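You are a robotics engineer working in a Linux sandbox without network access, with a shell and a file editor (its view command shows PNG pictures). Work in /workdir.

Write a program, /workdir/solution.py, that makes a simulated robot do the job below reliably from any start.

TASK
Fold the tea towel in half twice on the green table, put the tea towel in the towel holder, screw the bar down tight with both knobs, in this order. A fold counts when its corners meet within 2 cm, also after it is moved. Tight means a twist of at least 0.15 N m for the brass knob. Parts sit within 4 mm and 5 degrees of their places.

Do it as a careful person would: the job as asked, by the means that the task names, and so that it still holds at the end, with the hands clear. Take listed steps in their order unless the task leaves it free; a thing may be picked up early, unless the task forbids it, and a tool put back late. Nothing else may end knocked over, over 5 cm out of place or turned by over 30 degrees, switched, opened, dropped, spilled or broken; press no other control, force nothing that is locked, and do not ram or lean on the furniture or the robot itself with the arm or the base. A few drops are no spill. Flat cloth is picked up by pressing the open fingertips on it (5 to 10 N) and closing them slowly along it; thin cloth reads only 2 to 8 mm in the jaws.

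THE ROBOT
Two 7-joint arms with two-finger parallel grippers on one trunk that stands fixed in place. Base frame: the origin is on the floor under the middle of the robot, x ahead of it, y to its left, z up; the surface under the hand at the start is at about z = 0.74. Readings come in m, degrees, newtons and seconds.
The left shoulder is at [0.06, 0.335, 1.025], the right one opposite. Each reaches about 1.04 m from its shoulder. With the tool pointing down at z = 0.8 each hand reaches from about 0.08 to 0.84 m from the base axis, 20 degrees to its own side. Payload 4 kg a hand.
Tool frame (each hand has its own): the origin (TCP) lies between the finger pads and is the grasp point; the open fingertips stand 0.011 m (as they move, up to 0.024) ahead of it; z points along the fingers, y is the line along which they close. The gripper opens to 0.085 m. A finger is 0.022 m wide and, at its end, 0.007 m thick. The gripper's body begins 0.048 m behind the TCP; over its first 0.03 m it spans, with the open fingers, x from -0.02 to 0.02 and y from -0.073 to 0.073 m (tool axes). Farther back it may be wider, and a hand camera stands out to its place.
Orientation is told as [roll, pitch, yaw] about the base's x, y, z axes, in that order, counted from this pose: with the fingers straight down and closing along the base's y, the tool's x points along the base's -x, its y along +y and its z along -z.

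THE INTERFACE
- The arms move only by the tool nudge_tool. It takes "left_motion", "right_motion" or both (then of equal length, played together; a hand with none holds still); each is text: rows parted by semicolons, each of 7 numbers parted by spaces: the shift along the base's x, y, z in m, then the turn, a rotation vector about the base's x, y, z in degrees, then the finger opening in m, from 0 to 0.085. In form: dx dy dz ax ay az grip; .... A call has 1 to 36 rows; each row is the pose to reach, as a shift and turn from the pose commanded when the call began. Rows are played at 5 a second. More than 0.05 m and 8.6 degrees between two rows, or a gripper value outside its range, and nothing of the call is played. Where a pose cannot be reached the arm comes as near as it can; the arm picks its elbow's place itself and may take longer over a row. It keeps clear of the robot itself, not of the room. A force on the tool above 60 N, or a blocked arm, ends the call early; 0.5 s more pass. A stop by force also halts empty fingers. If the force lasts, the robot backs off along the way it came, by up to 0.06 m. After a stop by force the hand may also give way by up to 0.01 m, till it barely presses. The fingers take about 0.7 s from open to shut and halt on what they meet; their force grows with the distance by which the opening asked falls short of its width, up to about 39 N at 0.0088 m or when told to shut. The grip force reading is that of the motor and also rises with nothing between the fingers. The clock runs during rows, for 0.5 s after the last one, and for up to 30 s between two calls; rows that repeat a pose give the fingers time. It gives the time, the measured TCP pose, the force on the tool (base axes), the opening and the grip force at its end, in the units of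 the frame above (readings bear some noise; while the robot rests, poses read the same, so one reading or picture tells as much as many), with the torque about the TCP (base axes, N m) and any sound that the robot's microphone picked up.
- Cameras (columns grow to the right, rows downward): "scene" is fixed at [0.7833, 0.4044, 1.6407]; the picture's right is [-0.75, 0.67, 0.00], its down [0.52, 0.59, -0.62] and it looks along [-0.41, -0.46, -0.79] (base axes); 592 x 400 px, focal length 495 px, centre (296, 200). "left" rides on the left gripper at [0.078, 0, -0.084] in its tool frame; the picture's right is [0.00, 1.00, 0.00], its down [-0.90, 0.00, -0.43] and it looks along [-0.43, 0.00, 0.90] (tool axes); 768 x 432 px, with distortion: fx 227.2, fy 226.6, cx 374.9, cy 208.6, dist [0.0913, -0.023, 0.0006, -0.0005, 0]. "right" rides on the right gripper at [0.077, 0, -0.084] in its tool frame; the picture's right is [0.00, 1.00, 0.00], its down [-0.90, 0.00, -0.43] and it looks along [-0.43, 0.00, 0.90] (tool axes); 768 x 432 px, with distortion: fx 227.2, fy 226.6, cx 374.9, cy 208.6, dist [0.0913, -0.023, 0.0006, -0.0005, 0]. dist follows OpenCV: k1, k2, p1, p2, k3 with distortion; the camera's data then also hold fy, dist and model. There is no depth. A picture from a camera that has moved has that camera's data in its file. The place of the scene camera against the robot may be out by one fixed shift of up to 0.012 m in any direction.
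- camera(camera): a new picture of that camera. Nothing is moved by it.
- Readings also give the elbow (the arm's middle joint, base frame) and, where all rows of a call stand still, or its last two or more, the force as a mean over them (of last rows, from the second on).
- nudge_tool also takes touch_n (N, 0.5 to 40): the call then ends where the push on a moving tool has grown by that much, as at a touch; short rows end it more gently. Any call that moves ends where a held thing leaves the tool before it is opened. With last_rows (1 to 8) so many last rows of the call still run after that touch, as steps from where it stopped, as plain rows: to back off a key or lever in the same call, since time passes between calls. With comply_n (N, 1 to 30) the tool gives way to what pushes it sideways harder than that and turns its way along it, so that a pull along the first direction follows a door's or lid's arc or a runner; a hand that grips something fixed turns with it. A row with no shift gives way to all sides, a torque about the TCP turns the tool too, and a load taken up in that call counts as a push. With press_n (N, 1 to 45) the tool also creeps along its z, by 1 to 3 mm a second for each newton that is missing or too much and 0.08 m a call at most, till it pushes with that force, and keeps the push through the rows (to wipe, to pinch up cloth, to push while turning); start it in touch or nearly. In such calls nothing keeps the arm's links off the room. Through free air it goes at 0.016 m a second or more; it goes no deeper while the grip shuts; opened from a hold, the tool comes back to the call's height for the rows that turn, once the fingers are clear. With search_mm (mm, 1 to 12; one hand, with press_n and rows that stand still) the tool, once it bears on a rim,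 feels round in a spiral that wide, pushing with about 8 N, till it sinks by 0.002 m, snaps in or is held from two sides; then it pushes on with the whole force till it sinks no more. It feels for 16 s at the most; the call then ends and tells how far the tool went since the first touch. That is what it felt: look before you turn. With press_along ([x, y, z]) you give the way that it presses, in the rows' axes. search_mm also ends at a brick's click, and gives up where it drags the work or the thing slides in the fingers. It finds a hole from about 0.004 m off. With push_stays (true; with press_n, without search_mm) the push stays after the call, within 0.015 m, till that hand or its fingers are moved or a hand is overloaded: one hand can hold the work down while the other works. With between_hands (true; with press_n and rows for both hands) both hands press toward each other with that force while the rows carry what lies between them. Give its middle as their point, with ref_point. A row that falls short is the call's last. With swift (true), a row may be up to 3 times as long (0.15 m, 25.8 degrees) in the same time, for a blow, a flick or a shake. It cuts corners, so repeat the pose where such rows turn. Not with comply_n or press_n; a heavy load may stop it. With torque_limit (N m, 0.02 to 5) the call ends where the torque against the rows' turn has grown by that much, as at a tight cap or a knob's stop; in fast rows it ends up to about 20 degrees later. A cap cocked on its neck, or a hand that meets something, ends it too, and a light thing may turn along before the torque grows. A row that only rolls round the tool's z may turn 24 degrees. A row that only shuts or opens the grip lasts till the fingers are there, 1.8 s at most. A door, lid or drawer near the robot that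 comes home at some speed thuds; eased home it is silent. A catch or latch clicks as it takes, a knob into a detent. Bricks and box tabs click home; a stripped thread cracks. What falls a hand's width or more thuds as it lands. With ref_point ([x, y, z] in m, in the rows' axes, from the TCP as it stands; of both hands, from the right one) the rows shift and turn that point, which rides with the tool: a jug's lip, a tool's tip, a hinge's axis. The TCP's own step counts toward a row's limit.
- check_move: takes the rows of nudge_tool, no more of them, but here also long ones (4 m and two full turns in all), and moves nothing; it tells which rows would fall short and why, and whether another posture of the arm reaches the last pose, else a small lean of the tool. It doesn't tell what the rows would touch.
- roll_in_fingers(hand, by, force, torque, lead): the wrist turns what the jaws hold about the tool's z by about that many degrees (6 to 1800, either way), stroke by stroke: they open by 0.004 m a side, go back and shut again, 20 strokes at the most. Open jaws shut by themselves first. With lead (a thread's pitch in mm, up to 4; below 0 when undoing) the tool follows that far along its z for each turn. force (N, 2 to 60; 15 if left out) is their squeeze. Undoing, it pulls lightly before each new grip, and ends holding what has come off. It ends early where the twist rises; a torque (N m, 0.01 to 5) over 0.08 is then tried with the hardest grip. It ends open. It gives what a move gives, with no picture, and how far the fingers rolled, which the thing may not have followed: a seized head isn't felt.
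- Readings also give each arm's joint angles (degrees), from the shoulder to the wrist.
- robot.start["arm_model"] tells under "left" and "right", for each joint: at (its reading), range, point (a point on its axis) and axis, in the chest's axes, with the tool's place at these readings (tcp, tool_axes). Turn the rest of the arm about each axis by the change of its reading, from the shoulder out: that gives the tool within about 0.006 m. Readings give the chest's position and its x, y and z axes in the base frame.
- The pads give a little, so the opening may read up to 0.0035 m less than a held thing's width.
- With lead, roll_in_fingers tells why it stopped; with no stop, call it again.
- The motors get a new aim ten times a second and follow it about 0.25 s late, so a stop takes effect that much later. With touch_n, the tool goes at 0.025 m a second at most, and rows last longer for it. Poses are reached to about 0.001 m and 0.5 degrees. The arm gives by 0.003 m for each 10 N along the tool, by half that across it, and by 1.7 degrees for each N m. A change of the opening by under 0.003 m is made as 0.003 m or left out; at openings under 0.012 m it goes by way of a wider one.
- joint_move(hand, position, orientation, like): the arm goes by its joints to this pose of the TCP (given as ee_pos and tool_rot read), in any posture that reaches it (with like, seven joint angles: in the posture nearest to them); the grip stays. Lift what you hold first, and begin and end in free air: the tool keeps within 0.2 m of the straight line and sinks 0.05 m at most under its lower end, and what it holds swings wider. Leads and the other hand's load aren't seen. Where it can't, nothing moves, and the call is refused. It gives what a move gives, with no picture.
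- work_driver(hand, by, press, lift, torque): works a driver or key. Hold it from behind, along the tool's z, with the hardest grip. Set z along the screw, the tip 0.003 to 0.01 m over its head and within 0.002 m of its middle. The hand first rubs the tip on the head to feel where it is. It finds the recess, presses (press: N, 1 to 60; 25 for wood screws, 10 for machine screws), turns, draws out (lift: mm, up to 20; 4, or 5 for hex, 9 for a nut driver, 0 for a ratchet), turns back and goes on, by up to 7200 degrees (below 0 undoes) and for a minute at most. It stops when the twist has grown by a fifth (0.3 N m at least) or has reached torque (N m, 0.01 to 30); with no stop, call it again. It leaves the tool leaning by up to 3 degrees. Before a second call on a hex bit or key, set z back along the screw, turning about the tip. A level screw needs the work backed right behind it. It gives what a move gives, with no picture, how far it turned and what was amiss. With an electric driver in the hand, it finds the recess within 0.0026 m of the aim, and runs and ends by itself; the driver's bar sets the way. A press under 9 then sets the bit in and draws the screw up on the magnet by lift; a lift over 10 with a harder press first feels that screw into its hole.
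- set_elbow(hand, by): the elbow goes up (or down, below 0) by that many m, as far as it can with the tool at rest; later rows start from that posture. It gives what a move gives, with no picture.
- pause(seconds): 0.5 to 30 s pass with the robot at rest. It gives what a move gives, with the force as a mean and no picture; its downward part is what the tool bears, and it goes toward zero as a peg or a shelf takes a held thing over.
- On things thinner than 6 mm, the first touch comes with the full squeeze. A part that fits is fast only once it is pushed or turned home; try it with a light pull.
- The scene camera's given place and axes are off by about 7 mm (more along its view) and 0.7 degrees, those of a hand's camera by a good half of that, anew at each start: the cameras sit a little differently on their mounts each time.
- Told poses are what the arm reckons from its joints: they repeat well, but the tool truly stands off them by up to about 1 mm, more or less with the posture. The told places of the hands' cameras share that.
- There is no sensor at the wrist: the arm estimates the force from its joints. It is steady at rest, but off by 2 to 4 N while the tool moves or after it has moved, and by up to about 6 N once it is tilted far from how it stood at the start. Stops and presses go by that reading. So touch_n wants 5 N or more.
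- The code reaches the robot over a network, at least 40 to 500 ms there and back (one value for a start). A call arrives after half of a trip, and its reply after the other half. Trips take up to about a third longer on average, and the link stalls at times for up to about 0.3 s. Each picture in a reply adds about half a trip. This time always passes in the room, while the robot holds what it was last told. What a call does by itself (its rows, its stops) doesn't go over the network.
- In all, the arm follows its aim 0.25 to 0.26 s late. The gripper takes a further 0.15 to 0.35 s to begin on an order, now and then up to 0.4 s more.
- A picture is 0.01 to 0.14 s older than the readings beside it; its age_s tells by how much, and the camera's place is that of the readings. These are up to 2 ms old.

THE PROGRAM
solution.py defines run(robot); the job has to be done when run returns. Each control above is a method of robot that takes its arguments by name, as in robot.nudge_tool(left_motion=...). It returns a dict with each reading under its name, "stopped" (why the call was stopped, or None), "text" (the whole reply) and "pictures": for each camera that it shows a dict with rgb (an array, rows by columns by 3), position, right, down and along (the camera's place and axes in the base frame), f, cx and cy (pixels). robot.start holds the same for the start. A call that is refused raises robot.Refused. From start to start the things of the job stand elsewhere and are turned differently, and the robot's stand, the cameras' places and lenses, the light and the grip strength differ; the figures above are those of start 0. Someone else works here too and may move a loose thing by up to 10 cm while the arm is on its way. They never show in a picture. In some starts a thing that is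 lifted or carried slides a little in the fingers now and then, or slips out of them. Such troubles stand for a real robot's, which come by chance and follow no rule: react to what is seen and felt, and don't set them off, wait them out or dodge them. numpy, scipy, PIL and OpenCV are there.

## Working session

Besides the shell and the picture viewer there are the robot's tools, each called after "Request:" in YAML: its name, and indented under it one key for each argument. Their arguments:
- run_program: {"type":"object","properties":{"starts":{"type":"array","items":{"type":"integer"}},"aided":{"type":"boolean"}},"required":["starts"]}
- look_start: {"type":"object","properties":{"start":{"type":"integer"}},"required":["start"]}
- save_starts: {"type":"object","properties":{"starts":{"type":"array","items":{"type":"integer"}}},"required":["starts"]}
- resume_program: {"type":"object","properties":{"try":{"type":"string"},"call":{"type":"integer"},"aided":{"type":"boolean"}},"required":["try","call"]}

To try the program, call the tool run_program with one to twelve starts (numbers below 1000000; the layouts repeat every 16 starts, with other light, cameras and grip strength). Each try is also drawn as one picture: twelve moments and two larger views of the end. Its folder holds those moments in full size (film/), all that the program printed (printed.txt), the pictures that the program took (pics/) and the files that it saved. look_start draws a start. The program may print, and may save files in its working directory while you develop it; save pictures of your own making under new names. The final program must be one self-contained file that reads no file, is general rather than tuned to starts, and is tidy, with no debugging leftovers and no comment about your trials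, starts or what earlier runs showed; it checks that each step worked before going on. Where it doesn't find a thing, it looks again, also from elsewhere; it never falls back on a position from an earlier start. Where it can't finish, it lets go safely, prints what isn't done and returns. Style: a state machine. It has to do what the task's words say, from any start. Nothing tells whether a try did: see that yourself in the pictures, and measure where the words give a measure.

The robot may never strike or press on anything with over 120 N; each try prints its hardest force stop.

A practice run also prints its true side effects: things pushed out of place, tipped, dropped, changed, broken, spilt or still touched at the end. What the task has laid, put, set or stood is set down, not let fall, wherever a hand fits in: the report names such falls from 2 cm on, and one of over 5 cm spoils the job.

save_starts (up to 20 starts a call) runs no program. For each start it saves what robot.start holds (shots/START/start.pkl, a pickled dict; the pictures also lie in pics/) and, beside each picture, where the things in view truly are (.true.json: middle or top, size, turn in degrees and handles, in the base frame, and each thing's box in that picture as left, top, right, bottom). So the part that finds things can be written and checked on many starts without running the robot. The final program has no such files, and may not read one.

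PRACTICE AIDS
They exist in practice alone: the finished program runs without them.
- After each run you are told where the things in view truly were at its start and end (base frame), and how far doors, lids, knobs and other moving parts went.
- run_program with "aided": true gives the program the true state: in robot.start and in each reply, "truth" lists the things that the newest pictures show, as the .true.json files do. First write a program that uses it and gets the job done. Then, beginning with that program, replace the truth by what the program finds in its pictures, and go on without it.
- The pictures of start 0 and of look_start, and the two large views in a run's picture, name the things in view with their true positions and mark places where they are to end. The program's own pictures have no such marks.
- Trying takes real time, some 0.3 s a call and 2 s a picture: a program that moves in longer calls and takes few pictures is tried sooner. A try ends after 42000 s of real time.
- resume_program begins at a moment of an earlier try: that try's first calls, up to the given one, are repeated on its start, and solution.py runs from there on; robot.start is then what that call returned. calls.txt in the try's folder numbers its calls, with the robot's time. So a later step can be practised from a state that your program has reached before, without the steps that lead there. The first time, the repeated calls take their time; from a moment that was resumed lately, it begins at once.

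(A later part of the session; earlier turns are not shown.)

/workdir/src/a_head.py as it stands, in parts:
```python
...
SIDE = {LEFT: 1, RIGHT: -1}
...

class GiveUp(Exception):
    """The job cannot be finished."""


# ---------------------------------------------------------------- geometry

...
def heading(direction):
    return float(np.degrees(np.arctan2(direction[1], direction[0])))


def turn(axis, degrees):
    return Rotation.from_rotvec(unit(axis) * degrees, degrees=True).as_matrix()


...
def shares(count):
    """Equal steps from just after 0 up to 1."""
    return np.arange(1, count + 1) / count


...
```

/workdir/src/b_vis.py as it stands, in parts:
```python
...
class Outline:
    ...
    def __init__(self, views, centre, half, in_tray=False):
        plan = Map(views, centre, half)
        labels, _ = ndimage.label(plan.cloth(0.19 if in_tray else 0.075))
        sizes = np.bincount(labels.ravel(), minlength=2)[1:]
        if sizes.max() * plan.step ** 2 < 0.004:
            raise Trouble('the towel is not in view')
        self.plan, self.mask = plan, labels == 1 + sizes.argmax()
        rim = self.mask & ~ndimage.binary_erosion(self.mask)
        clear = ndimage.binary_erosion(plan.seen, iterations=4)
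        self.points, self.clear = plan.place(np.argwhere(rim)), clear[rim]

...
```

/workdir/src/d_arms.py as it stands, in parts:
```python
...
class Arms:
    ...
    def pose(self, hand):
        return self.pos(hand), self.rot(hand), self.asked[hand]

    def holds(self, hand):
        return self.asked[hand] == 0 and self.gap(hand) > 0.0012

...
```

```bash
cd /workdir; cat dev/e13.py; cat dev/lk.py
```

```text
H = ('left','right')
ZT = 0.74
def run(robot):
    try: main(robot)
    except Exception:
        import traceback; print(traceback.format_exc())
    pickle.dump(LOOKS, open('looks.pkl','wb'))
    tail()
def tip(b, h): return b.pos(h)+0.024*b.rot(h)[:,2]
def tilt(u, deg): return turn(np.cross(UP, u), deg)
def quad(b): return np.array(b.things('tea towel')[0]['corners'])
def roll_home(b):
    paths = {}
    for h, y in (('left',0.22),('right',-0.2)):
        q7 = b.last[h+'_joint angles'][6]
        s = np.sign(q7)*(1 if h == 'left' else -1)
        Q = b.rot(h)
        paths[h] = [(b.pos(h), Rz(s*a) @ Q, 0.085) for a in np.linspace(0,180,9)[1:]]
    b.play(paths)
def grip(b, pts, u, Q, g, lean=2, slow=1, press=8, zt=ZT, k=1):
    """pts: where the inner pad goes; u: inward"""
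    Qp = {h: tilt(u, -lean) @ Q[h] for h in H}
    mid = {h: A(*(pts[h][:2]-u[:2]*g/2), zt) for h in H}
    b.go(**{h: (tcp(mid[h]+UP*0.05, Qp[h]), Qp[h], g) for h in H}); b.show('above')
    b.go(step=0.015, **{h: (tcp(mid[h]+UP*0.003, Qp[h], reach(g)), Qp[h], g) for h in H})
    b.play({h: b.line(h, n=6) for h in H}, press_n=press); b.show('pressed')
    n = int(round(g/0.004)); paths = {}
    for h in H:
        p0, Q0 = b.pos(h), b.rot(h)
        rows = [(p0 + k*u*(g-gg)/2 + UP*(reach(gg)-reach(g)-(g-gg)/2*np.sin(np.radians(lean))), Q0, gg) for gg in np.linspace(g, 0, n+1)[1:]]
        paths[h] = [r for r in rows for _ in range(slow)] + rows[-1:]*2
    b.play(paths); b.show('shut'); b.corners('shut')
def pose(p, u, th, Q, g=0):
    Qh = tilt(u, th) @ Q
    return (tcp(p, Qh), Qh, g)
def lay(b, end, u, Q, th, n=16, th0=0):
    paths = {}
    for h in end:
        p0 = tip(b, h); d = end[h]-p0; al = d @ u
        paths[h] = [pose(p0 + (d-al*u)*t + u*al*(1-(1-t)**1.25), u, th0+(th-th0)*t, Q[h]) for t in np.linspace(0,1,n+1)[1:]]
    return b.play(paths)
def let_go(b, u, Q, th, g=0.024, sweep=0.04, rise=0.004, hs=H):
    paths = {}
    for h in hs:
        p0 = tip(b, h); s = np.sin(np.radians(th))
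        rows = [pose(p0 + UP*gg/2*s, u, th, Q[h], gg) for gg in (0.012, 0.018, g, g)]
        rows += [pose(p0 + u*sweep*t + UP*(g/2*np.sin(np.radians(th*(1-t)))+rise*t), u, th*(1-t), Q[h], g) for t in np.linspace(0,1,7)[1:]]
        rows += [pose(p0 + u*sweep + UP*z, u, 0, Q[h], g) for z in (0.015,0.04,0.07,0.1)]
        paths[h] = rows
    return b.play(paths)

def grip2(b, pts, u, Q, g, t, press=10, slow=2, lmax=16, hs=H):
    """the inner pad stays on the cloth (t thick) at pts, the outer one scrapes the table"""
    lean = lambda gg: min(lmax, np.degrees(np.arcsin(min(1, t/(gg+0.007)))))
    def at(P, h, gg):
        Qh = tilt(u, -lean(gg)) @ Q[h]; out = -Qh[:,1]*np.sign(Qh[:,1] @ u)
        return P + out*gg/2 - Qh[:,2]*reach(gg), Qh
    P = {h: A(*pts[h][:2], ZT+t) for h in hs}
    b.go(**{h: (*at(P[h]+UP*0.05, h, g), g) for h in hs}); b.show('above')
    b.go(step=0.015, **{h: (*at(P[h]+UP*0.003, h, g), g) for h in hs})
    b.play({h: b.line(h, n=7) for h in hs}, press_n=press); b.show('pressed')
    print('    torque', [b.last[h+'_wrist_torque'] for h in hs])
    G = list(np.linspace(g, 0, int(round(g/0.004))+1)); paths = {}
    for h in hs:
        p0, Q0 = b.pos(h), b.rot(h); pa, Qa = at(P[h], h, g)
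        arm = np.interp(np.arange(1, (len(G)-1)*slow+4)/slow, np.arange(len(G)), G)
        cmd = [G[min(len(G)-1, (i+1)//slow+1)] for i in range(len(arm))]
        paths[h] = []
        for ga, gc in zip(arm, cmd):
            p, Qh = at(P[h], h, max(ga, 0.006))
            paths[h].append((p0+p-pa, Qh @ Qa.T @ Q0, gc))
    b.play(paths); b.show('shut'); b.corners('shut')
    return -lean(0.006)

LOOKS = []
def keep(b, tag, h, p):
    p = dict(p); p['png'] = cv2.imencode('.png', p.pop('rgb'))[1].tobytes()
    LOOKS.append(dict(tag=tag, hand=h, pic=p, truth=b.truth, pos={k: b.pos(k) for k in H}, rot={k: b.rot(k) for k in H}, gap={k: b.gap(k) for k in H}))
def look(b, tag, hs=H):
    for h in hs: keep(b, tag, h, b.cam(h))
def dab(b, h, pts, Q, zt, stroke=None, press=4):
    for p in pts:
        m = A(p[0], p[1], zt)
        b.go(**{h: (tcp(m+UP*0.035, Q), Q, 0)}); b.go(step=0.012, **{h: (tcp(m+UP*0.002, Q), Q, 0)})
        if press: b.play({h: b.line(h, n=5)}, press_n=press)
        p0, Q0 = b.pos(h), b.rot(h); s = A(0,0,0) if stroke is None else stroke
        rows = [] if stroke is None else [(p0+s*f, Q0, 0) for f in np.linspace(0,1,9)[1:]]
        b.play({h: rows+[(p0+s+UP*z, Q0, 0) for z in (0.005,0.015,0.035)]}); b.corners('dab')

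def let_go2(b, u, Q, th, mode, hs=H):
    paths = {}
    for h in hs:
        p0 = tip(b, h); t = np.radians(th[h]); s, c = np.sin(t), np.cos(t)
        side = UP*s - u*c; back = UP*c + u*s
        g = {'up': 0.034, 'axis': 0.028, 'level': 0.03}[mode]
        rows = [pose(p0 + side*(gg-0.006)/2, u, th[h], Q[h], gg) for gg in (0.014, 0.022, g, g, g)]
        p1 = p0 + side*(g-0.006)/2
        if mode == 'up': rows += [pose(p1 + UP*z, u, th[h], Q[h], g) for z in (0.006,0.012,0.02,0.03,0.045,0.06)]; p2 = p1+UP*0.06
        if mode == 'axis': rows += [pose(p1 + back*z, u, th[h], Q[h], g) for z in (0.006,0.012,0.02,0.03,0.045,0.06)]; p2 = p1+back*0.06
        if mode == 'level': rows += [pose(p1 + u*z + UP*z*0.25, u, th[h]*(1-(0 if h == 'left' else z/0.06)), Q[h], g) for z in (0.006,0.012,0.02,0.03,0.045,0.06)]; p2 = p1+u*0.06+UP*0.015
        t0 = 0 if (mode == 'level' and h == 'right') else th[h]
        rows += [pose(p2 + (p0+UP*0.11-p2)*f, u, t0*(1-f), Q[h], g) for f in np.linspace(0,1,7)[1:]]
        paths[h] = rows
    return b.play(paths)
def trailing(b):
    q = quad(b); q = q[np.argsort(-q[:,1])[:2]]; q = q[np.argsort(q[:,0])]; d = q[1]-q[0]
    a = np.degrees(np.arctan2(d[1], d[0])); print('   TRAIL', round(a,1), q.mean(0).round(3)); return a, q.mean(0)

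def grip3(b, pts, u, Q, g, t, press, lmax, hs, slow=2):
    lean = lambda gg: min(lmax, np.degrees(np.arcsin(min(1, t/(gg+0.007)))))
    def at(P, h, gg):
        Qh = tilt(u, -lean(gg)) @ Q[h]; out = -Qh[:,1]*np.sign(Qh[:,1] @ u)
        return P + out*gg/2 - Qh[:,2]*reach(gg), Qh
    P = {h: A(*pts[h][:2], ZT+t) for h in hs}
    b.go(**{h: (*at(P[h]+UP*0.03, h, g), g) for h in hs})
    b.go(step=0.015, **{h: (*at(P[h]+UP*0.002, h, g), g) for h in hs})
    b.play({h: b.line(h, n=7) for h in hs}, press_n=press)
    F0 = [b.force(h)[2] for h in hs]
    G = list(np.linspace(g, 0, int(round(g/0.004))+1)); paths = {}; back = {}
    for h in hs:
        p0, Q0 = b.pos(h), b.rot(h); pa, Qa = at(P[h], h, g)
        arm = np.interp(np.arange(1, (len(G)-1)*slow+4)/slow, np.arange(len(G)), G)
        cmd = [G[min(len(G)-1, (i+1)//slow+1)] for i in range(len(arm))]
        paths[h] = []
        for ga, gc in zip(arm, cmd):
            p, Qh = at(P[h], h, max(ga, 0.006))
            paths[h].append((p0+p-pa, Qh @ Qa.T @ Q0, gc))
        back[h] = []
        for gg in np.linspace(0.014, g+0.006, 7):
            p, Qh = at(P[h], h, gg); back[h].append((p0+p-pa+UP*0.0005, Qh @ Qa.T @ Q0, gg))
        p, Qh, gg = back[h][-1]
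        back[h] += [(p+UP*z, Qh, gg) for z in (0, 0.005, 0.015, 0.03)]
    b.play(paths)
    print('   PINCH', t, press, lmax, round(g,3), 'F0', F0, 'F1', [b.force(h)[2] for h in hs], 'gaps', [round(1000*b.gap(h),1) for h in hs])
    return -lean(0.006), back
def main(robot):
    b = Bot(robot); v = variant(robot)
    d, d2, lean, slow, ins = 0.039, 0.04, 2.5, 1, 0.036
    i1 = (0.018, 0.028)[v//6]; i2 = 0.028; fr = 0.32; pre = 8
    print('variant', v, i1)
    c = b.corners(); C = {'left': c[2], 'right': c[3]}; sg = {'left':1,'right':-1}
    roll_home(b)
    # fold 1
    u = A(1,0,0); Q = {h: rpy(0,0,180+90*sg[h]) for h in H}
    grip(b, {h: C[h]+A(d,-ins*sg[h],0) for h in H}, u, Q, d+0.008, lean, slow)
    p = {h: tip(b,h) for h in H}; sh = 0.03; xp = 0.342; th = 17
    o = b.play({h: [pose(A(p[h][0]+(xp-p[h][0])*t*t, p[h][1]+sh*min(1,1.5*t), ZT+0.2*t), u, 0, Q[h]) for t in np.linspace(0,1,13)[1:]] + [pose(A(xp+0.07*t, p[h][1]+sh, ZT+0.2), u, 0, Q[h]) for t in (0.25,0.5,0.75,1)] for h in H})
    c = b.corners('top')
    if o['stopped']: return
    far = {'left': c[1], 'right': c[0]}
    lay(b, {h: A(far[h][0]-d+0.008, far[h][1]-ins*sg[h]+0.004, ZT+0.008) for h in H}, u, Q, th); b.corners('laid')
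    let_go(b, u, Q, th); c = b.corners('FOLD1')
    q = quad(b); print(q.tolist())
    # fold 2
    Q = {h: rpy(0,0,180) for h in H}; u = A(0,1,0)
    def where():
        q = quad(b); c = b.corners('now'); xf = min(c[1][0], c[2][0]); near = q[np.argsort(q[:,0])[:2]]; nr = near[np.argmin(near[:,1])]
        return {'left': A(xf-i2, c[0][1], 0)+u*d2, 'right': A(nr[0]+i1, nr[1], 0)+u*d2}
    W = where()
    b.go(left=(A(W['left'][0],0.17,0.9), Q['left'], 0.085), right=(A(W['right'][0],W['right'][1]-0.04,0.87), Q['right'], 0.085))
    V = [(.0028,8,7),(.0038,8,7),(.0028,15,5),(.0038,15,5),(.002,10,3),(.005,10,9)]
    for k in range(9):
        t, pr, lm = V[(v+k) % 6] if k < 6 else V[3]
        _, back = grip3(b, where(), u, Q, d2+0.008, t, pr, lm, H); look(b, 'shut2_%d' % k, ('right',))
        if k >= 5 and min(b.gap(h) for h in H) > 0.0055: break
        if k < 8: b.play(back)
    p = {h: tip(b,h) for h in H}; L = 0.1565-d2; pull = 0.045
    o = b.play({h: [pose(p[h]-u*pull*t+UP*(L+0.012)*t, u, 0, Q[h]) for t in np.linspace(0,1,10)[1:]] + [pose(p[h]-u*pull+u*0.07*t+UP*(L+0.012), u, 0, Q[h]) for t in np.linspace(0,1,5)[1:]] for h in H})
    look(b, 'top2'); c = b.corners('top2')
    if o['stopped']: return
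    low = (c[1]+c[2])/2
    dx = low[0]-i2-p['left'][0]; T = {'left': 22, 'right': 22}
    lay(b, {h: A(p[h][0]+dx, low[1], ZT+0.011)-u*(d2-0.008) for h in H}, u, Q, 22, n=12); b.corners('laid2')
    let_go2(b, u, Q, T, 'up')
    look(b, 'fold2'); c = b.corners('FOLD2')
    q = quad(b); print(q.tolist())
    # transfer
    ui = A(0,1,0); u = -ui; h = 'right'; hs = (h,); Qr = Q[h]
    def crease():
        q = quad(b); b.corners('now'); e = q[np.argsort(q[:,1])[:2]]; e = e[np.argsort(e[:,0])]
        return e[0]+(e[1]-e[0])*fr, q[:,0].mean()
    E, xm = crease()
    b.go(left=(A(0.56,0.2,0.92), Q['left'], 0.085), right=(A(E[0],E[1]-0.02,0.87), Qr, 0.085)); look(b, 'pre3')
    b.go(left=(A(0.58,0.25,0.94), Q['left'], 0.085))
    V = [(.005,10,16,.035),(.004,15,8,.035),(.005,15,8,.045),(.0065,10,25,.035),(.0045,20,6,.04),(.004,10,16,.045)]
    for k in range(6):
        t, pr, lm, d3 = V[(v+k) % 6]; E, xm = crease()
        th3, back = grip3(b, {h: E+ui*d3}, ui, Q, d3+0.012, t, pr, lm, hs); th3 = -th3; look(b, 'shut3_%d' % k, hs)
        if k >= 3 and 0.0045 < b.gap(h) < 0.0105: break
        if k < 5: b.play(back)
    P = tip(b,h); dx = 0.515-xm
    o = b.play({h: [pose(P+u*0.05*t+A(dx*t,0,0.055*t), u, th3+(30-th3)*t, Qr) for t in np.linspace(0,1,9)[1:]]})
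    c = b.corners('top3')
    if o['stopped']: return
    X = P[0]+dx; yaw = -pre
    def at(y, z, th): return pose(A(X, y, z), Rz(yaw) @ u, th, Rz(yaw) @ Qr)
    b.go(step=0.015, right=at(-0.16, 0.80, 30)); b.go(left=(A(0.55,0.10,0.95), Q['left'], 0.085)); look(b, 'over', ('left',)); c = b.corners('over')
    a, m = trailing(b); yaw = np.clip(yaw-a, -20, 10); X += np.clip(0.515-m[0]-0.002*a, -0.02, 0.02)
    ye = max(-0.33, -0.16 + (-0.19-m[1]))
    b.go(step=0.012, right=at(-0.23, 0.795, 30)); b.go(step=0.01, right=at(ye+0.03, 0.775, 25)); look(b, 'nearly', ('left',)); c = b.corners('nearly')
    a, m = trailing(b); yaw = np.clip(yaw-a, -20, 10)
    ye = max(-0.35, ye+0.03 + min(0, -0.195-m[1]))
    b.go(step=0.008, right=at(ye, 0.766, 25)); b.corners('laid3'); print('   YAW', yaw, ye)
    let_go(b, Rz(yaw) @ u, {h: Rz(yaw) @ Qr}, 25, g=0.02, sweep=0.004, rise=0.008, hs=hs); c = b.corners('PUT'); trailing(b)
    print(quad(b).tolist())
    b.go(left=(A(0.45,0.25,0.97), Q['left'], 0.085), right=(A(0.49,-0.265,0.93), Qr, 0.085)); look(b, 'put', hs)
    for k in range(2):
        b.go(right=(A(c[1][0]-0.09,c[1][1]-0.02,0.86), Qr, 0.085)); look(b, 'corner3' if k == 0 else 'corner4', hs); c = b.corners('seen')
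        s = c[1:].mean(0)-c[0]; s[2] = 0
        if np.linalg.norm(s) < 0.01 and c[0,2]-c[1,2] < 0.012: break
        dab(b, h, [c[0]+A(-0.035,-0.03,0)], Qr, 0.752, stroke=s, press=3); c = b.corners('FIXED')
import pickle, numpy as np, cv2
def load(run):
    L = pickle.load(open('/workdir/runs/%s/looks.pkl' % run, 'rb'))
    for l in L: l['pic']['rgb'] = cv2.imdecode(np.frombuffer(l['pic'].pop('png'), np.uint8), 1)
    return L
def get(L, tag, hand): return [l for l in L if l['tag'] == tag and l['hand'] == hand][0]
def sheet(ims, cols, out='/tmp/m.png'):
    h = max(i.shape[0] for i in ims); w = max(i.shape[1] for i in ims); rows = -(-len(ims)//cols)
    M = np.zeros((rows*h, cols*w, 3), np.uint8)
    for k, i in enumerate(ims):
        if i.ndim == 2: i = np.dstack([i]*3)
        M[k//cols*h:k//cols*h+i.shape[0], k%cols*w:k%cols*w+i.shape[1]] = i
    cv2.imwrite(out, M[:, :, ::-1])
```

```bash
cd /workdir; grep -l roll_in dev/*.py; cat dev/e10.py | sed -n 1,200p | grep -n "" | sed -n 1,10p; for f in $(grep -l roll_in dev/*.py); do echo == $f; grep -n -B28 -A10 roll_in $f | cut -c1-220; done | tail -120
```

```text
dev/e10.py
1:H = ('left','right')
2:ZT = 0.74
3:def run(robot):
4:    try: main(robot)
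5:    except Exception:
6:        import traceback; print(traceback.format_exc())
7:    tail()
8:def tip(b, h): return b.pos(h)+0.024*b.rot(h)[:,2]
9:def tilt(u, deg): return turn(np.cross(UP, u), deg)
10:def quad(b): return np.array(b.things('tea towel')[0]['corners'])
== dev/e10.py
30-    off, dyaw, koff, lead = {0:((0,0),0,(0,0),1.0),2:((0,.0015),0,(.002,0),0.8),4:((.003,0),0,(0,.004),1.25),7:((0,0),0.8,(.001,.001),1.0)}[v]
31-    print('variant', v, off, dyaw, koff, lead)
32-    print([l for l in robot.start['text'].split('\n') if 'allow' in l], [j['range'] for j in robot.start['arm_model']['right']['joints']] if 'joints' in robot.start['arm_model']['right'] else list(robot.start['arm_mod
33-    bar = b.things('holder bar')[0]; knobs = [t['centre'] for t in b.things('brass knob')]
34-    roll_home(b)
35-    Ql = Rx(-35) @ rpy(0,0,180)
36-    b.go(left=(A(0.50,0.02,0.93), Ql, 0.085))
37-    yaw = (bar['yaw']+90) % 180-90; Q = rpy(0,0,180+yaw); c = A(*bar['centre'][:2], 0.767)
38-    b.go(right=(c+UP*0.08, Q, 0.045)); b.go(step=0.02, right=(c, Q, 0.045))
39-    b.play({h: [(b.pos(h), b.rot(h), g) for g in (0.03,0.02,0,0)]}); rs(b, 'bar held'); tr(b, 'holder bar')
40-    b.go(step=0.02, right=(c+UP*0.09, Q, 0))
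41-    Q = rpy(0,0,180+dyaw); c = A(0.515+off[0], -0.265+off[1], 0.805+0.027+0.008)
42-    b.go(right=(c+UP*0.01, Q, 0)); b.go(right=(c, Q, 0)); b.cam('left'); b.cam('right'); rs(b, 'over'); tr(b, 'holder bar')
43-    b.go(step=0.005, right=(c-UP*0.06, Q, 0), touch_n=7); rs(b, 'down'); tr(b, 'holder bar')
44-    if b.pos(h)[2] > 0.82:
45-        b.play({h: b.line(h, n=6)}, press_n=8, search_mm=5); rs(b, 'searched'); tr(b, 'holder bar')
46-        b.go(step=0.005, right=(b.pos(h)-UP*0.05, b.rot(h), 0), touch_n=7); rs(b, 'down'); tr(b, 'holder bar')
47-    b.play({h: [(b.pos(h), b.rot(h), g) for g in (0.03,0.04,0.04)]}); b.go(step=0.02, right=(b.pos(h)+UP*0.08, b.rot(h), 0.04)); b.cam('left'); b.cam('right'); tr(b, 'holder bar')
48-    for k, sx in zip(knobs, (0.373, 0.657)):
49-        Q = rpy(0,0,180); c = A(k[0], k[1], 0.767)
50-        b.go(right=(A(k[0]-0.03, k[1], 0.87), Q, 0.04)); b.go(right=(c+UP*0.03, Q, 0.04)); b.go(step=0.015, right=(c, Q, 0.04))
51-        b.play({h: [(b.pos(h), b.rot(h), g) for g in (0.03,0.02,0,0)]}); rs(b, 'knob held'); tr(b, 'brass knob')
52-        b.go(step=0.02, right=(c+A(-0.02,0,0.09), Q, 0))
53-        c = A(sx+koff[0], -0.265+koff[1], 0.805+0.027+0.005)
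54-        b.go(right=(c+UP*0.02, Q, 0)); b.go(right=(c, Q, 0)); b.cam('right'); rs(b, 'over'); tr(b, 'brass knob')
55-        b.go(step=0.004, right=(c-UP*0.025, Q, 0), touch_n=5); rs(b, 'down'); tr(b, 'brass knob')
56-        b.play({h: b.line(h, n=6)}, press_n=8, search_mm=6); rs(b, 'searched'); tr(b, 'brass knob')
57-        for i in range(6):
58:            o = robot.roll_in_fingers(hand=h, by=720 if i == 0 else 1800, force=15, torque=0.25, lead=lead); note(b, o); rs(b, 'rolled'); tr(b, 'brass knob')
59-            if 'tight' in o['text'] or 'twist' in o['text'] or o['stopped']: break
60-        b.go(step=0.02, right=(b.pos(h)+UP*0.07, b.rot(h), 0.04)); b.cam('right'); b.cam('left')
```

```bash
cd /workdir; cat runs/011_start0/printed.txt | cut -c1-260 | head -120; cat runs/011_start0/calls.txt | cut -c1-160 | tail -30
```

```text
variant 0 (0, 0) 0 (0, 0) 1.0
[] ['at', 'range', 'point', 'axis', 'slides', 'tcp', 'tool_axes']
   bar held t=13 [0.4994, -0.0964, 0.7668] [-0.1, -0.1, -179.0] F [0.0, -0.8, 1.0] T [0.25, 0.05, 0.09] gap 0.0221 q7 -76.0
   TRUE [([0.5, -0.096, 0.748], -179.0, 0)]
   over t=17 [0.5152, -0.2646, 0.84] [-0.3, 0.5, -179.9] F [-0.3, -0.9, 0.4] T [0.26, -0.09, 0.14] gap 0.0221 q7 -58.6
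   TRUE [([0.516, -0.265, 0.822], -180.0, 1)]
   NOTE stopped in row 10 (right hand): the force on the tool changed by as much as was asked; the commanded pose now lies on the row's line, as far along as the tool got
   STOP stopped in row 10 (right hand): the force on the tool changed by as much as was asked; the commanded pose now lies on the row's line, as far along as the tool got
   down t=20 [0.5155, -0.2648, 0.8045] [0.1, 0.1, -179.9] F [0.8, 0.4, 2.2] T [0.03, -0.04, 0.09] gap 0.0221 q7 -60.6
   TRUE [([0.516, -0.265, 0.786], -180.0, 0)]
   TRUE [([0.516, -0.265, 0.786], -180.0, 0)]
   knob held t=33 [0.7175, -0.1217, 0.767] [0.1, 0.0, 179.8] F [0.9, 0.0, 0.4] T [0.22, 0.14, 0.09] gap 0.024 q7 -37.8
   TRUE [([0.718, -0.122, 0.749], 95.0, 0), ([0.749, -0.182, 0.749], 97.0, 0)]
   over t=39 [0.3731, -0.2651, 0.8371] [-0.2, 0.1, -179.7] F [-0.1, 0.1, 0.2] T [0.1, -0.06, -0.02] gap 0.024 q7 -74.9
   TRUE [([0.373, -0.265, 0.819], 96.0, 0), ([0.749, -0.182, 0.749], 97.0, 0)]
   NOTE stopped in row 4 (right hand): the force on the tool changed by as much as was asked; the commanded pose now lies on the row's line, as far along as the tool got
   STOP stopped in row 4 (right hand): the force on the tool changed by as much as was asked; the commanded pose now lies on the row's line, as far along as the tool got
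   down t=41 [0.3731, -0.2654, 0.8272] [-0.1, 0.1, -179.8] F [0.1, 0.3, 2.3] T [0.16, 0.15, 0.2] gap 0.0237 q7 -76.0
   TRUE [([0.373, -0.265, 0.809], 96.0, 0), ([0.749, -0.182, 0.749], 97.0, 0)]
   NOTE the right tool went since the first touch: [-0.0004, -0.0035, -0.0005]
   NOTE stopped in row 6 (right hand): it sank and bears again, or is held from two sides; the commanded pose is now the measured one
   STOP stopped in row 6 (right hand): it sank and bears again, or is held from two sides; the commanded pose is now the measured one
   searched t=47 [0.3728, -0.2692, 0.8266] [-0.7, 0.3, -179.6] F [0.1, -2.8, 0.7] T [0.01, 0.14, 0.04] gap 0.0237 q7 -74.8
   TRUE [([0.373, -0.269, 0.809], 98.0, 0), ([0.749, -0.182, 0.749], 97.0, 0)]
   NOTE fingers rolled: 720.0
   NOTE strokes: 5
   rolled t=98 [0.3712, -0.2663, 0.824] [0.1, -0.7, 0.2] F [1.2, -1.0, 0.5] T [0.23, 0.15, 0.04] gap 0.036 q7 -144.3
   TRUE [([0.372, -0.266, 0.807], 108.0, 0), ([0.749, -0.182, 0.749], 97.0, 0)]
   NOTE fingers rolled: 940.0
   NOTE strokes: 6
   rolled t=171 [0.3718, -0.266, 0.8206] [0.3, -0.4, -39.7] F [1.2, -0.4, 0.7] T [0.06, 0.25, -0.04] gap 0.0347 q7 -174.2
   TRUE [([0.372, -0.266, 0.804], -112.0, 0), ([0.749, -0.182, 0.749], 97.0, 0)]
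   NOTE fingers rolled: 523.0
   NOTE strokes: 5
   NOTE stopped: the twist at the wrist rose to the torque asked for
   rolled t=226 [0.3713, -0.2656, 0.8194] [-0.1, -0.8, 12.4] F [0.8, -0.4, 0.8] T [0.19, 0.17, -0.06] gap 0.0347 q7 -132.3
   TRUE [([0.372, -0.266, 0.803], 83.0, 0), ([0.749, -0.182, 0.749], 97.0, 0)]
   knob held t=239 [0.7484, -0.1826, 0.7665] [0.1, 0.0, -179.7] F [1.2, -1.2, 0.2] T [0.25, 0.15, 0.04] gap 0.0237 q7 -8.3
   TRUE [([0.372, -0.266, 0.803], 83.0, 0), ([0.749, -0.183, 0.749], 97.0, 0)]
   over t=244 [0.6577, -0.2645, 0.8365] [-0.5, 0.1, -179.7] F [-0.8, 0.2, 0.0] T [-0.08, 0.03, 0.02] gap 0.0237 q7 1.2
   TRUE [([0.372, -0.266, 0.803], 83.0, 0), ([0.658, -0.264, 0.819], 97.0, 1)]
   NOTE stopped in row 4 (right hand): the force on the tool changed by as much as was asked; the commanded pose now lies on the row's line, as far along as the tool got
   STOP stopped in row 4 (right hand): the force on the tool changed by as much as was asked; the commanded pose now lies on the row's line, as far along as the tool got
   down t=246 [0.6568, -0.2651, 0.8315] [-0.4, 0.1, -179.7] F [0.8, 0.3, 1.7] T [0.01, 0.16, 0.08] gap 0.0237 q7 1.3
   TRUE [([0.372, -0.266, 0.803], 83.0, 0), ([0.658, -0.265, 0.814], 97.0, 1)]
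   NOTE the right tool went since the first touch: [-0.0027, 0.0003, -0.0059]
   NOTE stopped in row 6 (right hand): it sank and bears again, or is held from two sides; the commanded pose is now the measured one
   STOP stopped in row 6 (right hand): it sank and bears again, or is held from two sides; the commanded pose is now the measured one
   searched t=251 [0.6542, -0.2648, 0.8256] [0.0, 0.3, -179.9] F [1.9, -0.9, 1.9] T [0.15, 0.22, 0.13] gap 0.0232 q7 0.9
   TRUE [([0.371, -0.266, 0.803], 84.0, 0), ([0.655, -0.265, 0.809], 102.0, 0)]
   NOTE fingers rolled: 720.0
   NOTE strokes: 5
   rolled t=300 [0.656, -0.265, 0.8234] [-0.4, -0.4, -0.3] F [0.3, -0.8, -0.3] T [0.15, 0.07, 0.01] gap 0.0347 q7 -162.8
   TRUE [([0.371, -0.266, 0.803], 84.0, 0), ([0.655, -0.265, 0.807], 107.0, 0)]
   NOTE fingers rolled: 900.0
   NOTE strokes: 6
   rolled t=371 [0.6553, -0.2652, 0.8205] [-0.5, 0.5, -0.2] F [0.6, -0.9, 1.6] T [0.27, 0.09, 0.0] gap 0.0347 q7 -163.3
   TRUE [([0.371, -0.266, 0.803], 84.0, 0), ([0.655, -0.265, 0.804], -72.0, 0)]
   NOTE fingers rolled: 552.0
   NOTE strokes: 6
   NOTE stopped: the twist at the wrist rose to the torque asked for
   rolled t=433 [0.6558, -0.2653, 0.8193] [0.4, -0.1, 160.7] F [0.0, -0.2, 0.8] T [0.13, 0.03, 0.18] gap 0.0347 q7 -23.3
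   TRUE [([0.372, -0.266, 0.803], 84.0, 0), ([0.656, -0.265, 0.803], 88.0, 0)]
..........                                                                                                                                                                                                                                                          
18 30.4 s nudge_tool
19 32.7 s nudge_tool
20 34.6 s nudge_tool
21 37.8 s nudge_tool
22 38.9 s nudge_tool
23 39.1 s camera
24 40.8 s nudge_tool
25 47.1 s nudge_tool
26 97.8 s roll_in_fingers
27 170.9 s roll_in_fingers
28 225.5 s roll_in_fingers
29 227.0 s nudge_tool
30 227.2 s camera
31 227.5 s camera
32 233.6 s nudge_tool
33 234.9 s nudge_tool
34 236.8 s nudge_tool
35 239.1 s nudge_tool
36 241.6 s nudge_tool
37 243.6 s nudge_tool
38 244.5 s nudge_tool
39 244.7 s camera
40 246.3 s nudge_tool
41 251.4 s nudge_tool
42 300.1 s roll_in_fingers
43 371.0 s roll_in_fingers
44 433.4 s roll_in_fingers
45 434.9 s nudge_tool
46 435.1 s camera
47 435.4 s camera
```

```bash
cd /workdir; for s in 2 4 7; do echo == $s; grep -v "^   STOP" runs/011_start$s/printed.txt | cut -c1-170 | grep -v "strokes\|stopped in row" | head -70; done
```

```text
== 2
variant 2 (0, 0.0015) 0 (0.002, 0) 0.8
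[] ['at', 'range', 'point', 'axis', 'slides', 'tcp', 'tool_axes']
   bar held t=16 [0.5418, -0.0952, 0.7666] [-0.1, -0.1, 180.0] F [-0.5, 1.3, 0.1] T [-0.07, -0.14, 0.18] gap 0.022 q7 -63.2
   TRUE [([0.543, -0.095, 0.748], -180.0, 0)]
   over t=20 [0.5152, -0.2636, 0.8397] [0.1, 0.2, 180.0] F [-0.6, 0.6, 0.6] T [-0.09, -0.19, 0.2] gap 0.022 q7 -49.5
   TRUE [([0.516, -0.263, 0.821], -180.0, 0)]
   down t=23 [0.5148, -0.2635, 0.8042] [0.2, 0.2, 179.9] F [-1.4, 0.4, 1.9] T [-0.16, -0.27, 0.13] gap 0.022 q7 -51.7
   TRUE [([0.516, -0.263, 0.786], -180.0, 0)]
   TRUE [([0.516, -0.263, 0.786], -180.0, 0)]
   knob held t=38 [0.7706, -0.1716, 0.767] [0.0, 0.2, 180.0] F [-0.1, 1.0, 1.8] T [-0.09, -0.09, 0.04] gap 0.0232 q7 -18.7
   TRUE [([0.77, -0.171, 0.749], 68.0, 0), ([0.745, -0.125, 0.749], 75.0, 0)]
   over t=43 [0.3749, -0.2653, 0.8374] [-0.1, -0.1, 180.0] F [-1.5, 0.1, -0.3] T [-0.07, -0.35, 0.02] gap 0.0232 q7 -60.6
   TRUE [([0.375, -0.265, 0.82], 68.0, 0), ([0.745, -0.125, 0.749], 75.0, 0)]
   down t=44 [0.3756, -0.2653, 0.8313] [-0.1, -0.1, 180.0] F [-1.2, -0.4, 0.5] T [0.23, -0.19, -0.11] gap 0.0232 q7 -61.3
   TRUE [([0.375, -0.265, 0.814], 70.0, 1), ([0.745, -0.125, 0.749], 75.0, 0)]
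   NOTE the right tool went since the first touch: [-0.0032, -0.0001, -0.0052]
   searched t=49 [0.3724, -0.2652, 0.8261] [-0.1, 0.0, 179.9] F [0.3, -0.7, 1.0] T [0.09, -0.12, 0.08] gap 0.0228 q7 -62.2
   TRUE [([0.372, -0.265, 0.809], 70.0, 0), ([0.745, -0.125, 0.749], 75.0, 0)]
   NOTE fingers rolled: 720.0
   rolled t=98 [0.3721, -0.265, 0.8236] [-0.2, -0.1, -0.2] F [-1.6, 0.7, 0.3] T [-0.08, -0.26, 0.01] gap 0.0352 q7 -144.6
   TRUE [([0.372, -0.265, 0.807], 70.0, 0), ([0.745, -0.125, 0.749], 75.0, 0)]
   NOTE fingers rolled: 940.0
   rolled t=169 [0.3723, -0.2644, 0.8201] [-0.7, 0.4, -40.5] F [-0.5, 1.5, 0.4] T [-0.35, -0.16, 0.19] gap 0.0352 q7 -175.3
   TRUE [([0.372, -0.265, 0.804], -149.0, 0), ([0.745, -0.125, 0.749], 75.0, 0)]
   NOTE fingers rolled: 557.0
   rolled t=231 [0.3719, -0.2646, 0.8189] [0.2, 0.9, -7.4] F [-1.7, 0.9, 1.2] T [-0.19, -0.18, 0.0] gap 0.0344 q7 -148.8
   TRUE [([0.372, -0.265, 0.803], 57.0, 0), ([0.745, -0.125, 0.749], 75.0, 0)]
   NOTE fingers rolled: 10.0
   NOTE stopped: the twist at the wrist rose to the torque asked for
   rolled t=252 [0.3718, -0.2646, 0.8187] [0.2, -0.9, 161.8] F [-1.3, 2.3, 1.6] T [-0.36, -0.16, 0.03] gap 0.0364 q7 -20.2
   TRUE [([0.372, -0.265, 0.803], 57.0, 0), ([0.745, -0.125, 0.749], 75.0, 0)]
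   knob held t=266 [0.7454, -0.1251, 0.7668] [-0.1, 0.1, -179.7] F [-0.9, 1.5, -0.1] T [-0.2, -0.15, 0.17] gap 0.0232 q7 -14.5
   TRUE [([0.367, -0.265, 0.803], 57.0, 0), ([0.745, -0.125, 0.749], 75.0, 0)]
   over t=269 [0.6594, -0.2651, 0.8366] [-0.1, 0.1, 179.9] F [0.3, 0.9, 1.2] T [-0.19, -0.12, 0.1] gap 0.0232 q7 -3.1
   TRUE [([0.367, -0.265, 0.803], 57.0, 0), ([0.659, -0.265, 0.819], 74.0, 0)]
   down t=271 [0.6593, -0.2651, 0.8315] [0.0, 0.1, 179.9] F [-0.5, 2.9, 2.0] T [-0.32, 0.01, -0.01] gap 0.0232 q7 -3.1
   TRUE [([0.367, -0.265, 0.803], 57.0, 0), ([0.659, -0.265, 0.814], 74.0, 0)]
   NOTE the right tool went since the first touch: [0.0039, 0.0016, -0.0053]
   searched t=277 [0.663, -0.2635, 0.8264] [0.0, 0.2, 180.0] F [-0.9, 2.2, 0.0] T [-0.22, -0.22, 0.13] gap 0.0228 q7 -3.2
   TRUE [([0.367, -0.265, 0.803], 57.0, 0), ([0.663, -0.263, 0.809], 74.0, 1)]
   NOTE fingers rolled: 180.0
   NOTE stopped: the grip shut on nothing
   rolled t=305 [0.6574, -0.2565, 0.8257] [-0.5, 0.5, 179.8] F [-2.4, 2.6, 0.7] T [-0.19, -0.51, 0.01] gap 0.0056 q7 -5.0
   TRUE [([0.375, -0.264, 0.803], 59.0, 0), ([0.573, -0.285, 0.759], 2.0, 90)]
..........                                                                                                                                                                
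== 4
variant 4 (0.003, 0) 0 (0, 0.004) 1.25
[] ['at', 'range', 'point', 'axis', 'slides', 'tcp', 'tool_axes']
   bar held t=12 [0.5137, -0.119, 0.7674] [-0.2, -0.3, -178.1] F [1.9, 0.2, 0.5] T [0.06, 0.28, -0.06] gap 0.0219 q7 13.0
   TRUE [([0.514, -0.119, 0.748], -178.0, 0)]
   over t=16 [0.5175, -0.2654, 0.8398] [-0.1, 0.0, 179.7] F [0.3, -0.7, -1.8] T [0.19, -0.18, 0.07] gap 0.0219 q7 25.1
   TRUE [([0.518, -0.265, 0.82], 180.0, 0)]
   down t=19 [0.5178, -0.2653, 0.8323] [-0.1, -0.1, 179.6] F [-0.1, -0.2, 0.3] T [-0.02, -0.11, 0.14] gap 0.0219 q7 25.4
   TRUE [([0.519, -0.265, 0.813], 180.0, 0)]
   NOTE the right tool went since the first touch: [-0.003, 0.0018, -0.0144]
   searched t=24 [0.5151, -0.2635, 0.8178] [0.5, 0.8, 179.9] F [0.8, 0.0, -0.7] T [-0.02, 0.0, 0.1] gap 0.0219 q7 26.0
   TRUE [([0.516, -0.263, 0.799], -180.0, 0)]
   down t=26 [0.5152, -0.2639, 0.8113] [0.5, 0.4, 179.9] F [1.2, 0.0, 1.3] T [0.05, 0.01, -0.05] gap 0.0219 q7 26.2
   TRUE [([0.516, -0.263, 0.793], 180.0, 3)]
   TRUE [([0.516, -0.263, 0.793], 180.0, 3)]
   knob held t=37 [0.726, -0.1116, 0.7674] [0.0, 0.1, 179.9] F [1.2, -1.0, 0.1] T [0.28, 0.12, 0.05] gap 0.0236 q7 -5.2
   TRUE [([0.726, -0.111, 0.749], 80.0, 0), ([0.754, -0.249, 0.749], 66.0, 0)]
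   over t=44 [0.3725, -0.2616, 0.8372] [0.1, -0.1, -179.6] F [-1.0, -1.0, -0.1] T [0.25, -0.24, 0.03] gap 0.0236 q7 25.3
   TRUE [([0.373, -0.262, 0.819], 80.0, 0), ([0.754, -0.249, 0.749], 66.0, 0)]
   down t=46 [0.3737, -0.2621, 0.8338] [0.1, -0.1, -179.6] F [-1.0, -0.9, -1.1] T [0.27, -0.27, -0.03] gap 0.0228 q7 25.8
   TRUE [([0.374, -0.262, 0.816], 74.0, 1), ([0.754, -0.249, 0.749], 66.0, 0)]
   NOTE the right tool went since the first touch: [-0.0003, -0.0037, -0.0053]
   searched t=53 [0.372, -0.2655, 0.8264] [-0.3, 0.0, -179.9] F [1.5, -0.7, 0.6] T [0.19, 0.08, 0.08] gap 0.0228 q7 27.5
   TRUE [([0.372, -0.265, 0.809], 74.0, 0), ([0.754, -0.249, 0.749], 66.0, 0)]
   NOTE fingers rolled: 720.0
   rolled t=102 [0.3729, -0.2652, 0.8242] [0.2, -0.7, -0.6] F [0.6, -0.6, 0.5] T [0.09, 0.05, -0.19] gap 0.0348 q7 -136.7
   TRUE [([0.372, -0.265, 0.807], 72.0, 0), ([0.754, -0.249, 0.749], 66.0, 0)]
   NOTE fingers rolled: 940.0
   rolled t=174 [0.3721, -0.2647, 0.8222] [-0.1, -0.8, -41.1] F [-1.6, -0.3, 0.1] T [0.22, -0.28, -0.16] gap 0.0348 q7 -175.6
   TRUE [([0.372, -0.265, 0.804], -149.0, 0), ([0.754, -0.249, 0.749], 66.0, 0)]
   NOTE fingers rolled: 502.0
   NOTE stopped: the twist at the wrist rose to the torque asked for
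   rolled t=225 [0.3725, -0.2655, 0.8196] [-0.5, 0.5, 50.5] F [-0.8, -0.3, 2.4] T [0.03, -0.17, -0.01] gap 0.0348 q7 -104.4
   TRUE [([0.372, -0.265, 0.803], 64.0, 0), ([0.754, -0.249, 0.749], 66.0, 0)]
   knob held t=237 [0.7532, -0.2492, 0.7666] [0.0, 0.2, 179.7] F [0.5, 0.4, -1.6] T [0.07, 0.01, -0.12] gap 0.0231 q7 -2.9
   TRUE [([0.372, -0.265, 0.803], 64.0, 0), ([0.754, -0.249, 0.749], 67.0, 0)]
   over t=241 [0.6583, -0.2611, 0.8382] [-0.3, 0.2, 179.7] F [0.6, -1.4, -0.8] T [0.32, 0.01, -0.04] gap 0.0231 q7 0.2
   TRUE [([0.372, -0.265, 0.803], 64.0, 0), ([0.658, -0.261, 0.82], 67.0, 0)]
   down t=243 [0.657, -0.2614, 0.8313] [-0.2, 0.2, 179.7] F [0.5, 0.6, 0.4] T [0.01, 0.07, 0.0] gap 0.0231 q7 0.3
   TRUE [([0.372, -0.265, 0.803], 64.0, 0), ([0.658, -0.261, 0.814], 69.0, 0)]
   NOTE the right tool went since the first touch: [-0.0029, -0.0041, -0.0054]
   searched t=250 [0.6542, -0.2658, 0.8256] [-0.2, 0.2, 179.8] F [2.5, 0.0, 0.3] T [0.16, 0.27, 0.05] gap 0.0228 q7 0.7
   TRUE [([0.371, -0.265, 0.803], 64.0, 0), ([0.655, -0.265, 0.809], 70.0, 0)]
   NOTE fingers rolled: 720.0
   rolled t=298 [0.6558, -0.2656, 0.8242] [-0.3, -0.4, -0.3] F [0.3, 1.4, -0.6] T [-0.03, 0.06, -0.07] gap 0.0348 q7 -162.6
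   TRUE [([0.371, -0.265, 0.803], 64.0, 0), ([0.655, -0.265, 0.807], 71.0, 0)]
   NOTE fingers rolled: 900.0
   rolled t=369 [0.6556, -0.2653, 0.8218] [-0.8, 0.0, -0.5] F [1.7, 0.7, -0.4] T [0.03, 0.2, -0.06] gap 0.0348 q7 -163.7
   TRUE [([0.371, -0.265, 0.803], 64.0, 0), ([0.655, -0.265, 0.804], -109.0, 0)]
   NOTE fingers rolled: 540.0
   NOTE stopped: the twist at the wrist rose to the torque asked for
   rolled t=431 [0.656, -0.2652, 0.8198] [0.5, 0.6, 165.5] F [1.3, -0.1, 0.0] T [0.07, 0.26, -0.02] gap 0.0348 q7 -19.6
   TRUE [([0.371, -0.265, 0.803], 64.0, 0), ([0.655, -0.265, 0.803], 58.0, 0)]
..........                                                                                                                                                                
== 7
variant 7 (0, 0) 0.8 (0.001, 0.001) 1.0
[] ['at', 'range', 'point', 'axis', 'slides', 'tcp', 'tool_axes']
   bar held t=11 [0.4999, -0.1048, 0.7665] [-0.4, -0.1, -176.0] F [-0.5, -1.3, 0.6] T [0.0, -0.08, 0.02] gap 0.022 q7 21.6
   TRUE [([0.5, -0.105, 0.748], -176.0, 0)]
   over t=15 [0.5153, -0.2656, 0.8395] [0.5, 0.0, -178.8] F [0.1, -1.0, 0.1] T [0.0, 0.05, 0.04] gap 0.022 q7 34.6
   TRUE [([0.515, -0.265, 0.821], -179.0, 1)]
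   down t=18 [0.5158, -0.2653, 0.8243] [0.3, -0.1, -179.1] F [0.1, -0.9, 1.0] T [0.03, -0.14, 0.01] gap 0.022 q7 35.3
   TRUE [([0.516, -0.265, 0.806], -179.0, 3)]
   NOTE the right tool went since the first touch: [0.0009, -0.0001, -0.0204]
   searched t=23 [0.5165, -0.2653, 0.804] [0.2, -1.3, -179.9] F [0.4, -0.5, 0.4] T [-0.08, -0.13, -0.04] gap 0.022 q7 35.0
   TRUE [([0.516, -0.265, 0.786], -180.0, 0)]
   down t=24 [0.5164, -0.265, 0.8039] [0.1, -1.3, -179.8] F [-0.7, 0.7, 1.2] T [-0.12, -0.03, -0.11] gap 0.022 q7 34.9
   TRUE [([0.516, -0.265, 0.786], -180.0, 0)]
   TRUE [([0.517, -0.265, 0.786], -180.0, 0)]
   knob held t=35 [0.6957, -0.0973, 0.7674] [-0.2, 0.3, -180.0] F [-0.7, -1.1, 0.2] T [0.05, -0.19, 0.05] gap 0.0229 q7 1.3
   TRUE [([0.695, -0.097, 0.749], 71.0, 0), ([0.712, -0.163, 0.749], 119.0, 0)]
   over t=40 [0.3743, -0.2644, 0.8366] [-0.3, 0.2, -179.8] F [-0.8, 0.4, 1.0] T [-0.08, -0.09, -0.03] gap 0.0229 q7 38.1
   TRUE [([0.374, -0.265, 0.818], 71.0, 0), ([0.712, -0.163, 0.749], 119.0, 0)]
   down t=42 [0.3739, -0.2644, 0.8273] [-0.2, 0.2, -179.9] F [0.2, 0.2, 2.1] T [-0.06, 0.03, 0.1] gap 0.0229 q7 39.5
   TRUE [([0.373, -0.264, 0.809], 71.0, 0), ([0.712, -0.163, 0.749], 119.0, 0)]
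   NOTE the right tool went since the first touch: [-0.0012, -0.0028, -0.0003]
   searched t=48 [0.3727, -0.267, 0.827] [-0.2, 0.3, -180.0] F [-1.1, -2.9, 1.6] T [-0.03, 0.29, 0.07] gap 0.0229 q7 39.4
   TRUE [([0.372, -0.267, 0.809], 72.0, 0), ([0.712, -0.163, 0.749], 119.0, 0)]
   NOTE fingers rolled: 720.0
   rolled t=97 [0.372, -0.2635, 0.8254] [-0.4, -0.8, 0.3] F [-0.2, -0.5, -0.2] T [-0.11, -0.03, 0.1] gap 0.0353 q7 -133.3
   TRUE [([0.373, -0.264, 0.807], 72.0, 0), ([0.712, -0.163, 0.749], 119.0, 0)]
   NOTE fingers rolled: 940.0
   rolled t=170 [0.3726, -0.2636, 0.8224] [-0.6, -0.9, -39.9] F [0.9, -0.3, 0.7] T [0.05, 0.11, -0.03] gap 0.0353 q7 -175.1
   TRUE [([0.373, -0.264, 0.804], -148.0, 0), ([0.712, -0.163, 0.749], 119.0, 0)]
   NOTE fingers rolled: 502.0
   NOTE stopped: the twist at the wrist rose to the torque asked for
   rolled t=222 [0.3724, -0.2641, 0.8201] [-0.6, 0.4, 49.3] F [0.2, 0.2, 0.7] T [-0.12, 0.11, -0.04] gap 0.0347 q7 -105.4
   TRUE [([0.373, -0.264, 0.803], 61.0, 0), ([0.712, -0.163, 0.749], 119.0, 0)]
   knob held t=234 [0.7121, -0.163, 0.7671] [0.0, 0.0, -179.7] F [1.1, -0.4, 1.2] T [-0.17, 0.29, 0.14] gap 0.0 q7 -9.1
   TRUE [([0.373, -0.264, 0.803], 61.0, 0), ([0.713, -0.217, 0.749], 115.0, 0)]
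   over t=238 [0.658, -0.2651, 0.8367] [0.1, 0.0, -179.6] F [0.5, -0.3, -0.1] T [-0.07, 0.18, -0.02] gap 0.0 q7 0.8
   TRUE [([0.373, -0.264, 0.803], 61.0, 0), ([0.713, -0.217, 0.749], 115.0, 0)]
   down t=240 [0.6586, -0.265, 0.8286] [0.1, 0.0, 179.9] F [0.2, -1.3, 1.0] T [0.15, 0.12, 0.06] gap 0.0 q7 0.4
   TRUE [([0.373, -0.264, 0.803], 61.0, 0), ([0.713, -0.217, 0.749], 115.0, 0)]
   NOTE the right tool went since the first touch: [0.0009, 0.003, -0.0001]
   searched t=257 [0.6599, -0.2619, 0.8287] [0.3, 0.3, 179.8] F [-0.6, -2.9, 7.9] T [0.0, 0.12, 0.03] gap 0.0 q7 -0.2
   TRUE [([0.373, -0.264, 0.803], 61.0, 0), ([0.713, -0.217, 0.749], 115.0, 0)]
   NOTE fingers rolled: 0.0
   NOTE stopped: the jaws are shut, and hold nothing
   rolled t=259 [0.6588, -0.2616, 0.8287] [0.1, 0.0, 179.9] F [0.1, -0.9, 1.2] T [0.03, 0.13, 0.05] gap 0.0 q7 0.0
   TRUE [([0.373, -0.264, 0.803], 61.0, 0), ([0.713, -0.217, 0.749], 115.0, 0)]
..........                                                                                                                                                                
```

```bash
cd /workdir; df -h . | tail -1; python3 -c "import pyflakes" ; python3 --version
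python3 - <<'EOF'
import re
p='src/a_head.py'; s=open(p).read()
s=s.replace('''class GiveUp(Exception):
    """The job cannot be finished."""


''','')
open(p,'w').write(s)

p='src/b_vis.py'; s=open(p).read()
s=s.replace('''        self.plan, self.mask = plan, labels == 1 + sizes.argmax()
        rim = self.mask & ~ndimage.binary_erosion(self.mask)
''','''        self.views, self.plan, self.mask = views, plan, labels == 1 + sizes.argmax()
        rim = self.mask & ~ndimage.binary_erosion(self.mask)
''')
open(p,'w').write(s)

p='src/d_arms.py'; s=open(p).read()
s=s.replace('''        paths = {}
        for hand, rot in rots.items():
            now, goal = (heading(-r[:, 0]) for r in (self.rot(hand), rot))
            unwound = SIDE[hand] * self.state[hand + '_joint angles'][6] + goal - 180
            by = (goal - now - unwound + 180) % 360 - 180 + unwound
            if abs(by) > 40 and self.rot(hand)[2, 2] < -0.999:
                paths[hand] = [(self.pos(hand), turn(self.rot(hand)[:, 2], -by * t) @ self.rot(hand), self.asked[hand])
                               for t in shares(int(abs(by) / 22) + 1)]
''','''        paths = {}
        for hand, rot in rots.items():
            pos, now, gap = self.pose(hand)
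            unwound = SIDE[hand] * self.state[hand + '_joint angles'][6]
            by = (heading(rot[:, 0]) - heading(now[:, 0]) - unwound + 180) % 360 - 180 + unwound
            if abs(by) > 50 and not self.holds(hand):
                paths[hand] = [(pos, turn(now[:, 2], -by * t) @ now, gap) for t in shares(int(abs(by) / 22) + 1)]
''')
open(p,'w').write(s)
EOF
grep -n "q \[" runs/014_start0/printed.txt | head -12 | cut -c1-200
```

```text
/dev/vda        252G  3.0G   79G   4% /
Python 3.13.15
4:     left [0.3803, 0.2021, 0.8141] [2.4, 0.1, -90.3] F [-0.2, -2.2, -2.0] gap 0.0467 0.1 q [73, 54, 83, 128, -66, 63, -43]
5:     right [0.3813, -0.0405, 0.8141] [-2.7, -0.3, 89.6] F [1.1, -0.8, 0.2] gap 0.0464 0.1 q [17, 41, -40, 109, 40, 43, -170]
7:     left [0.3811, 0.2017, 0.7624] [2.1, -0.1, -89.9] F [-1.0, -1.4, 7.4] gap 0.0472 1.2 q [69, 60, 76, 129, -76, 60, -37]
8:     right [0.3825, -0.0414, 0.7624] [-2.3, -0.1, 90.1] F [-0.3, -0.9, 7.5] gap 0.0467 0.7 q [28, 43, -22, 110, 33, 32, -162]
10:     left [0.4038, 0.2015, 0.7652] [2.6, -0.1, -90.0] F [-3.4, -2.0, 10.6] gap 0.0024 14.1 q [67, 60, 75, 126, -74, 60, -39]
11:     right [0.4051, -0.0406, 0.7651] [-2.6, -0.1, 90.1] F [-1.5, -0.4, 6.3] gap 0.0029 14.1 q [28, 43, -19, 107, 27, 33, -155]Traceback (most recent call last):
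  File "<string>", line 1, in <module>
    import pyflakes
ModuleNotFoundError: No module named 'pyflakes'
```

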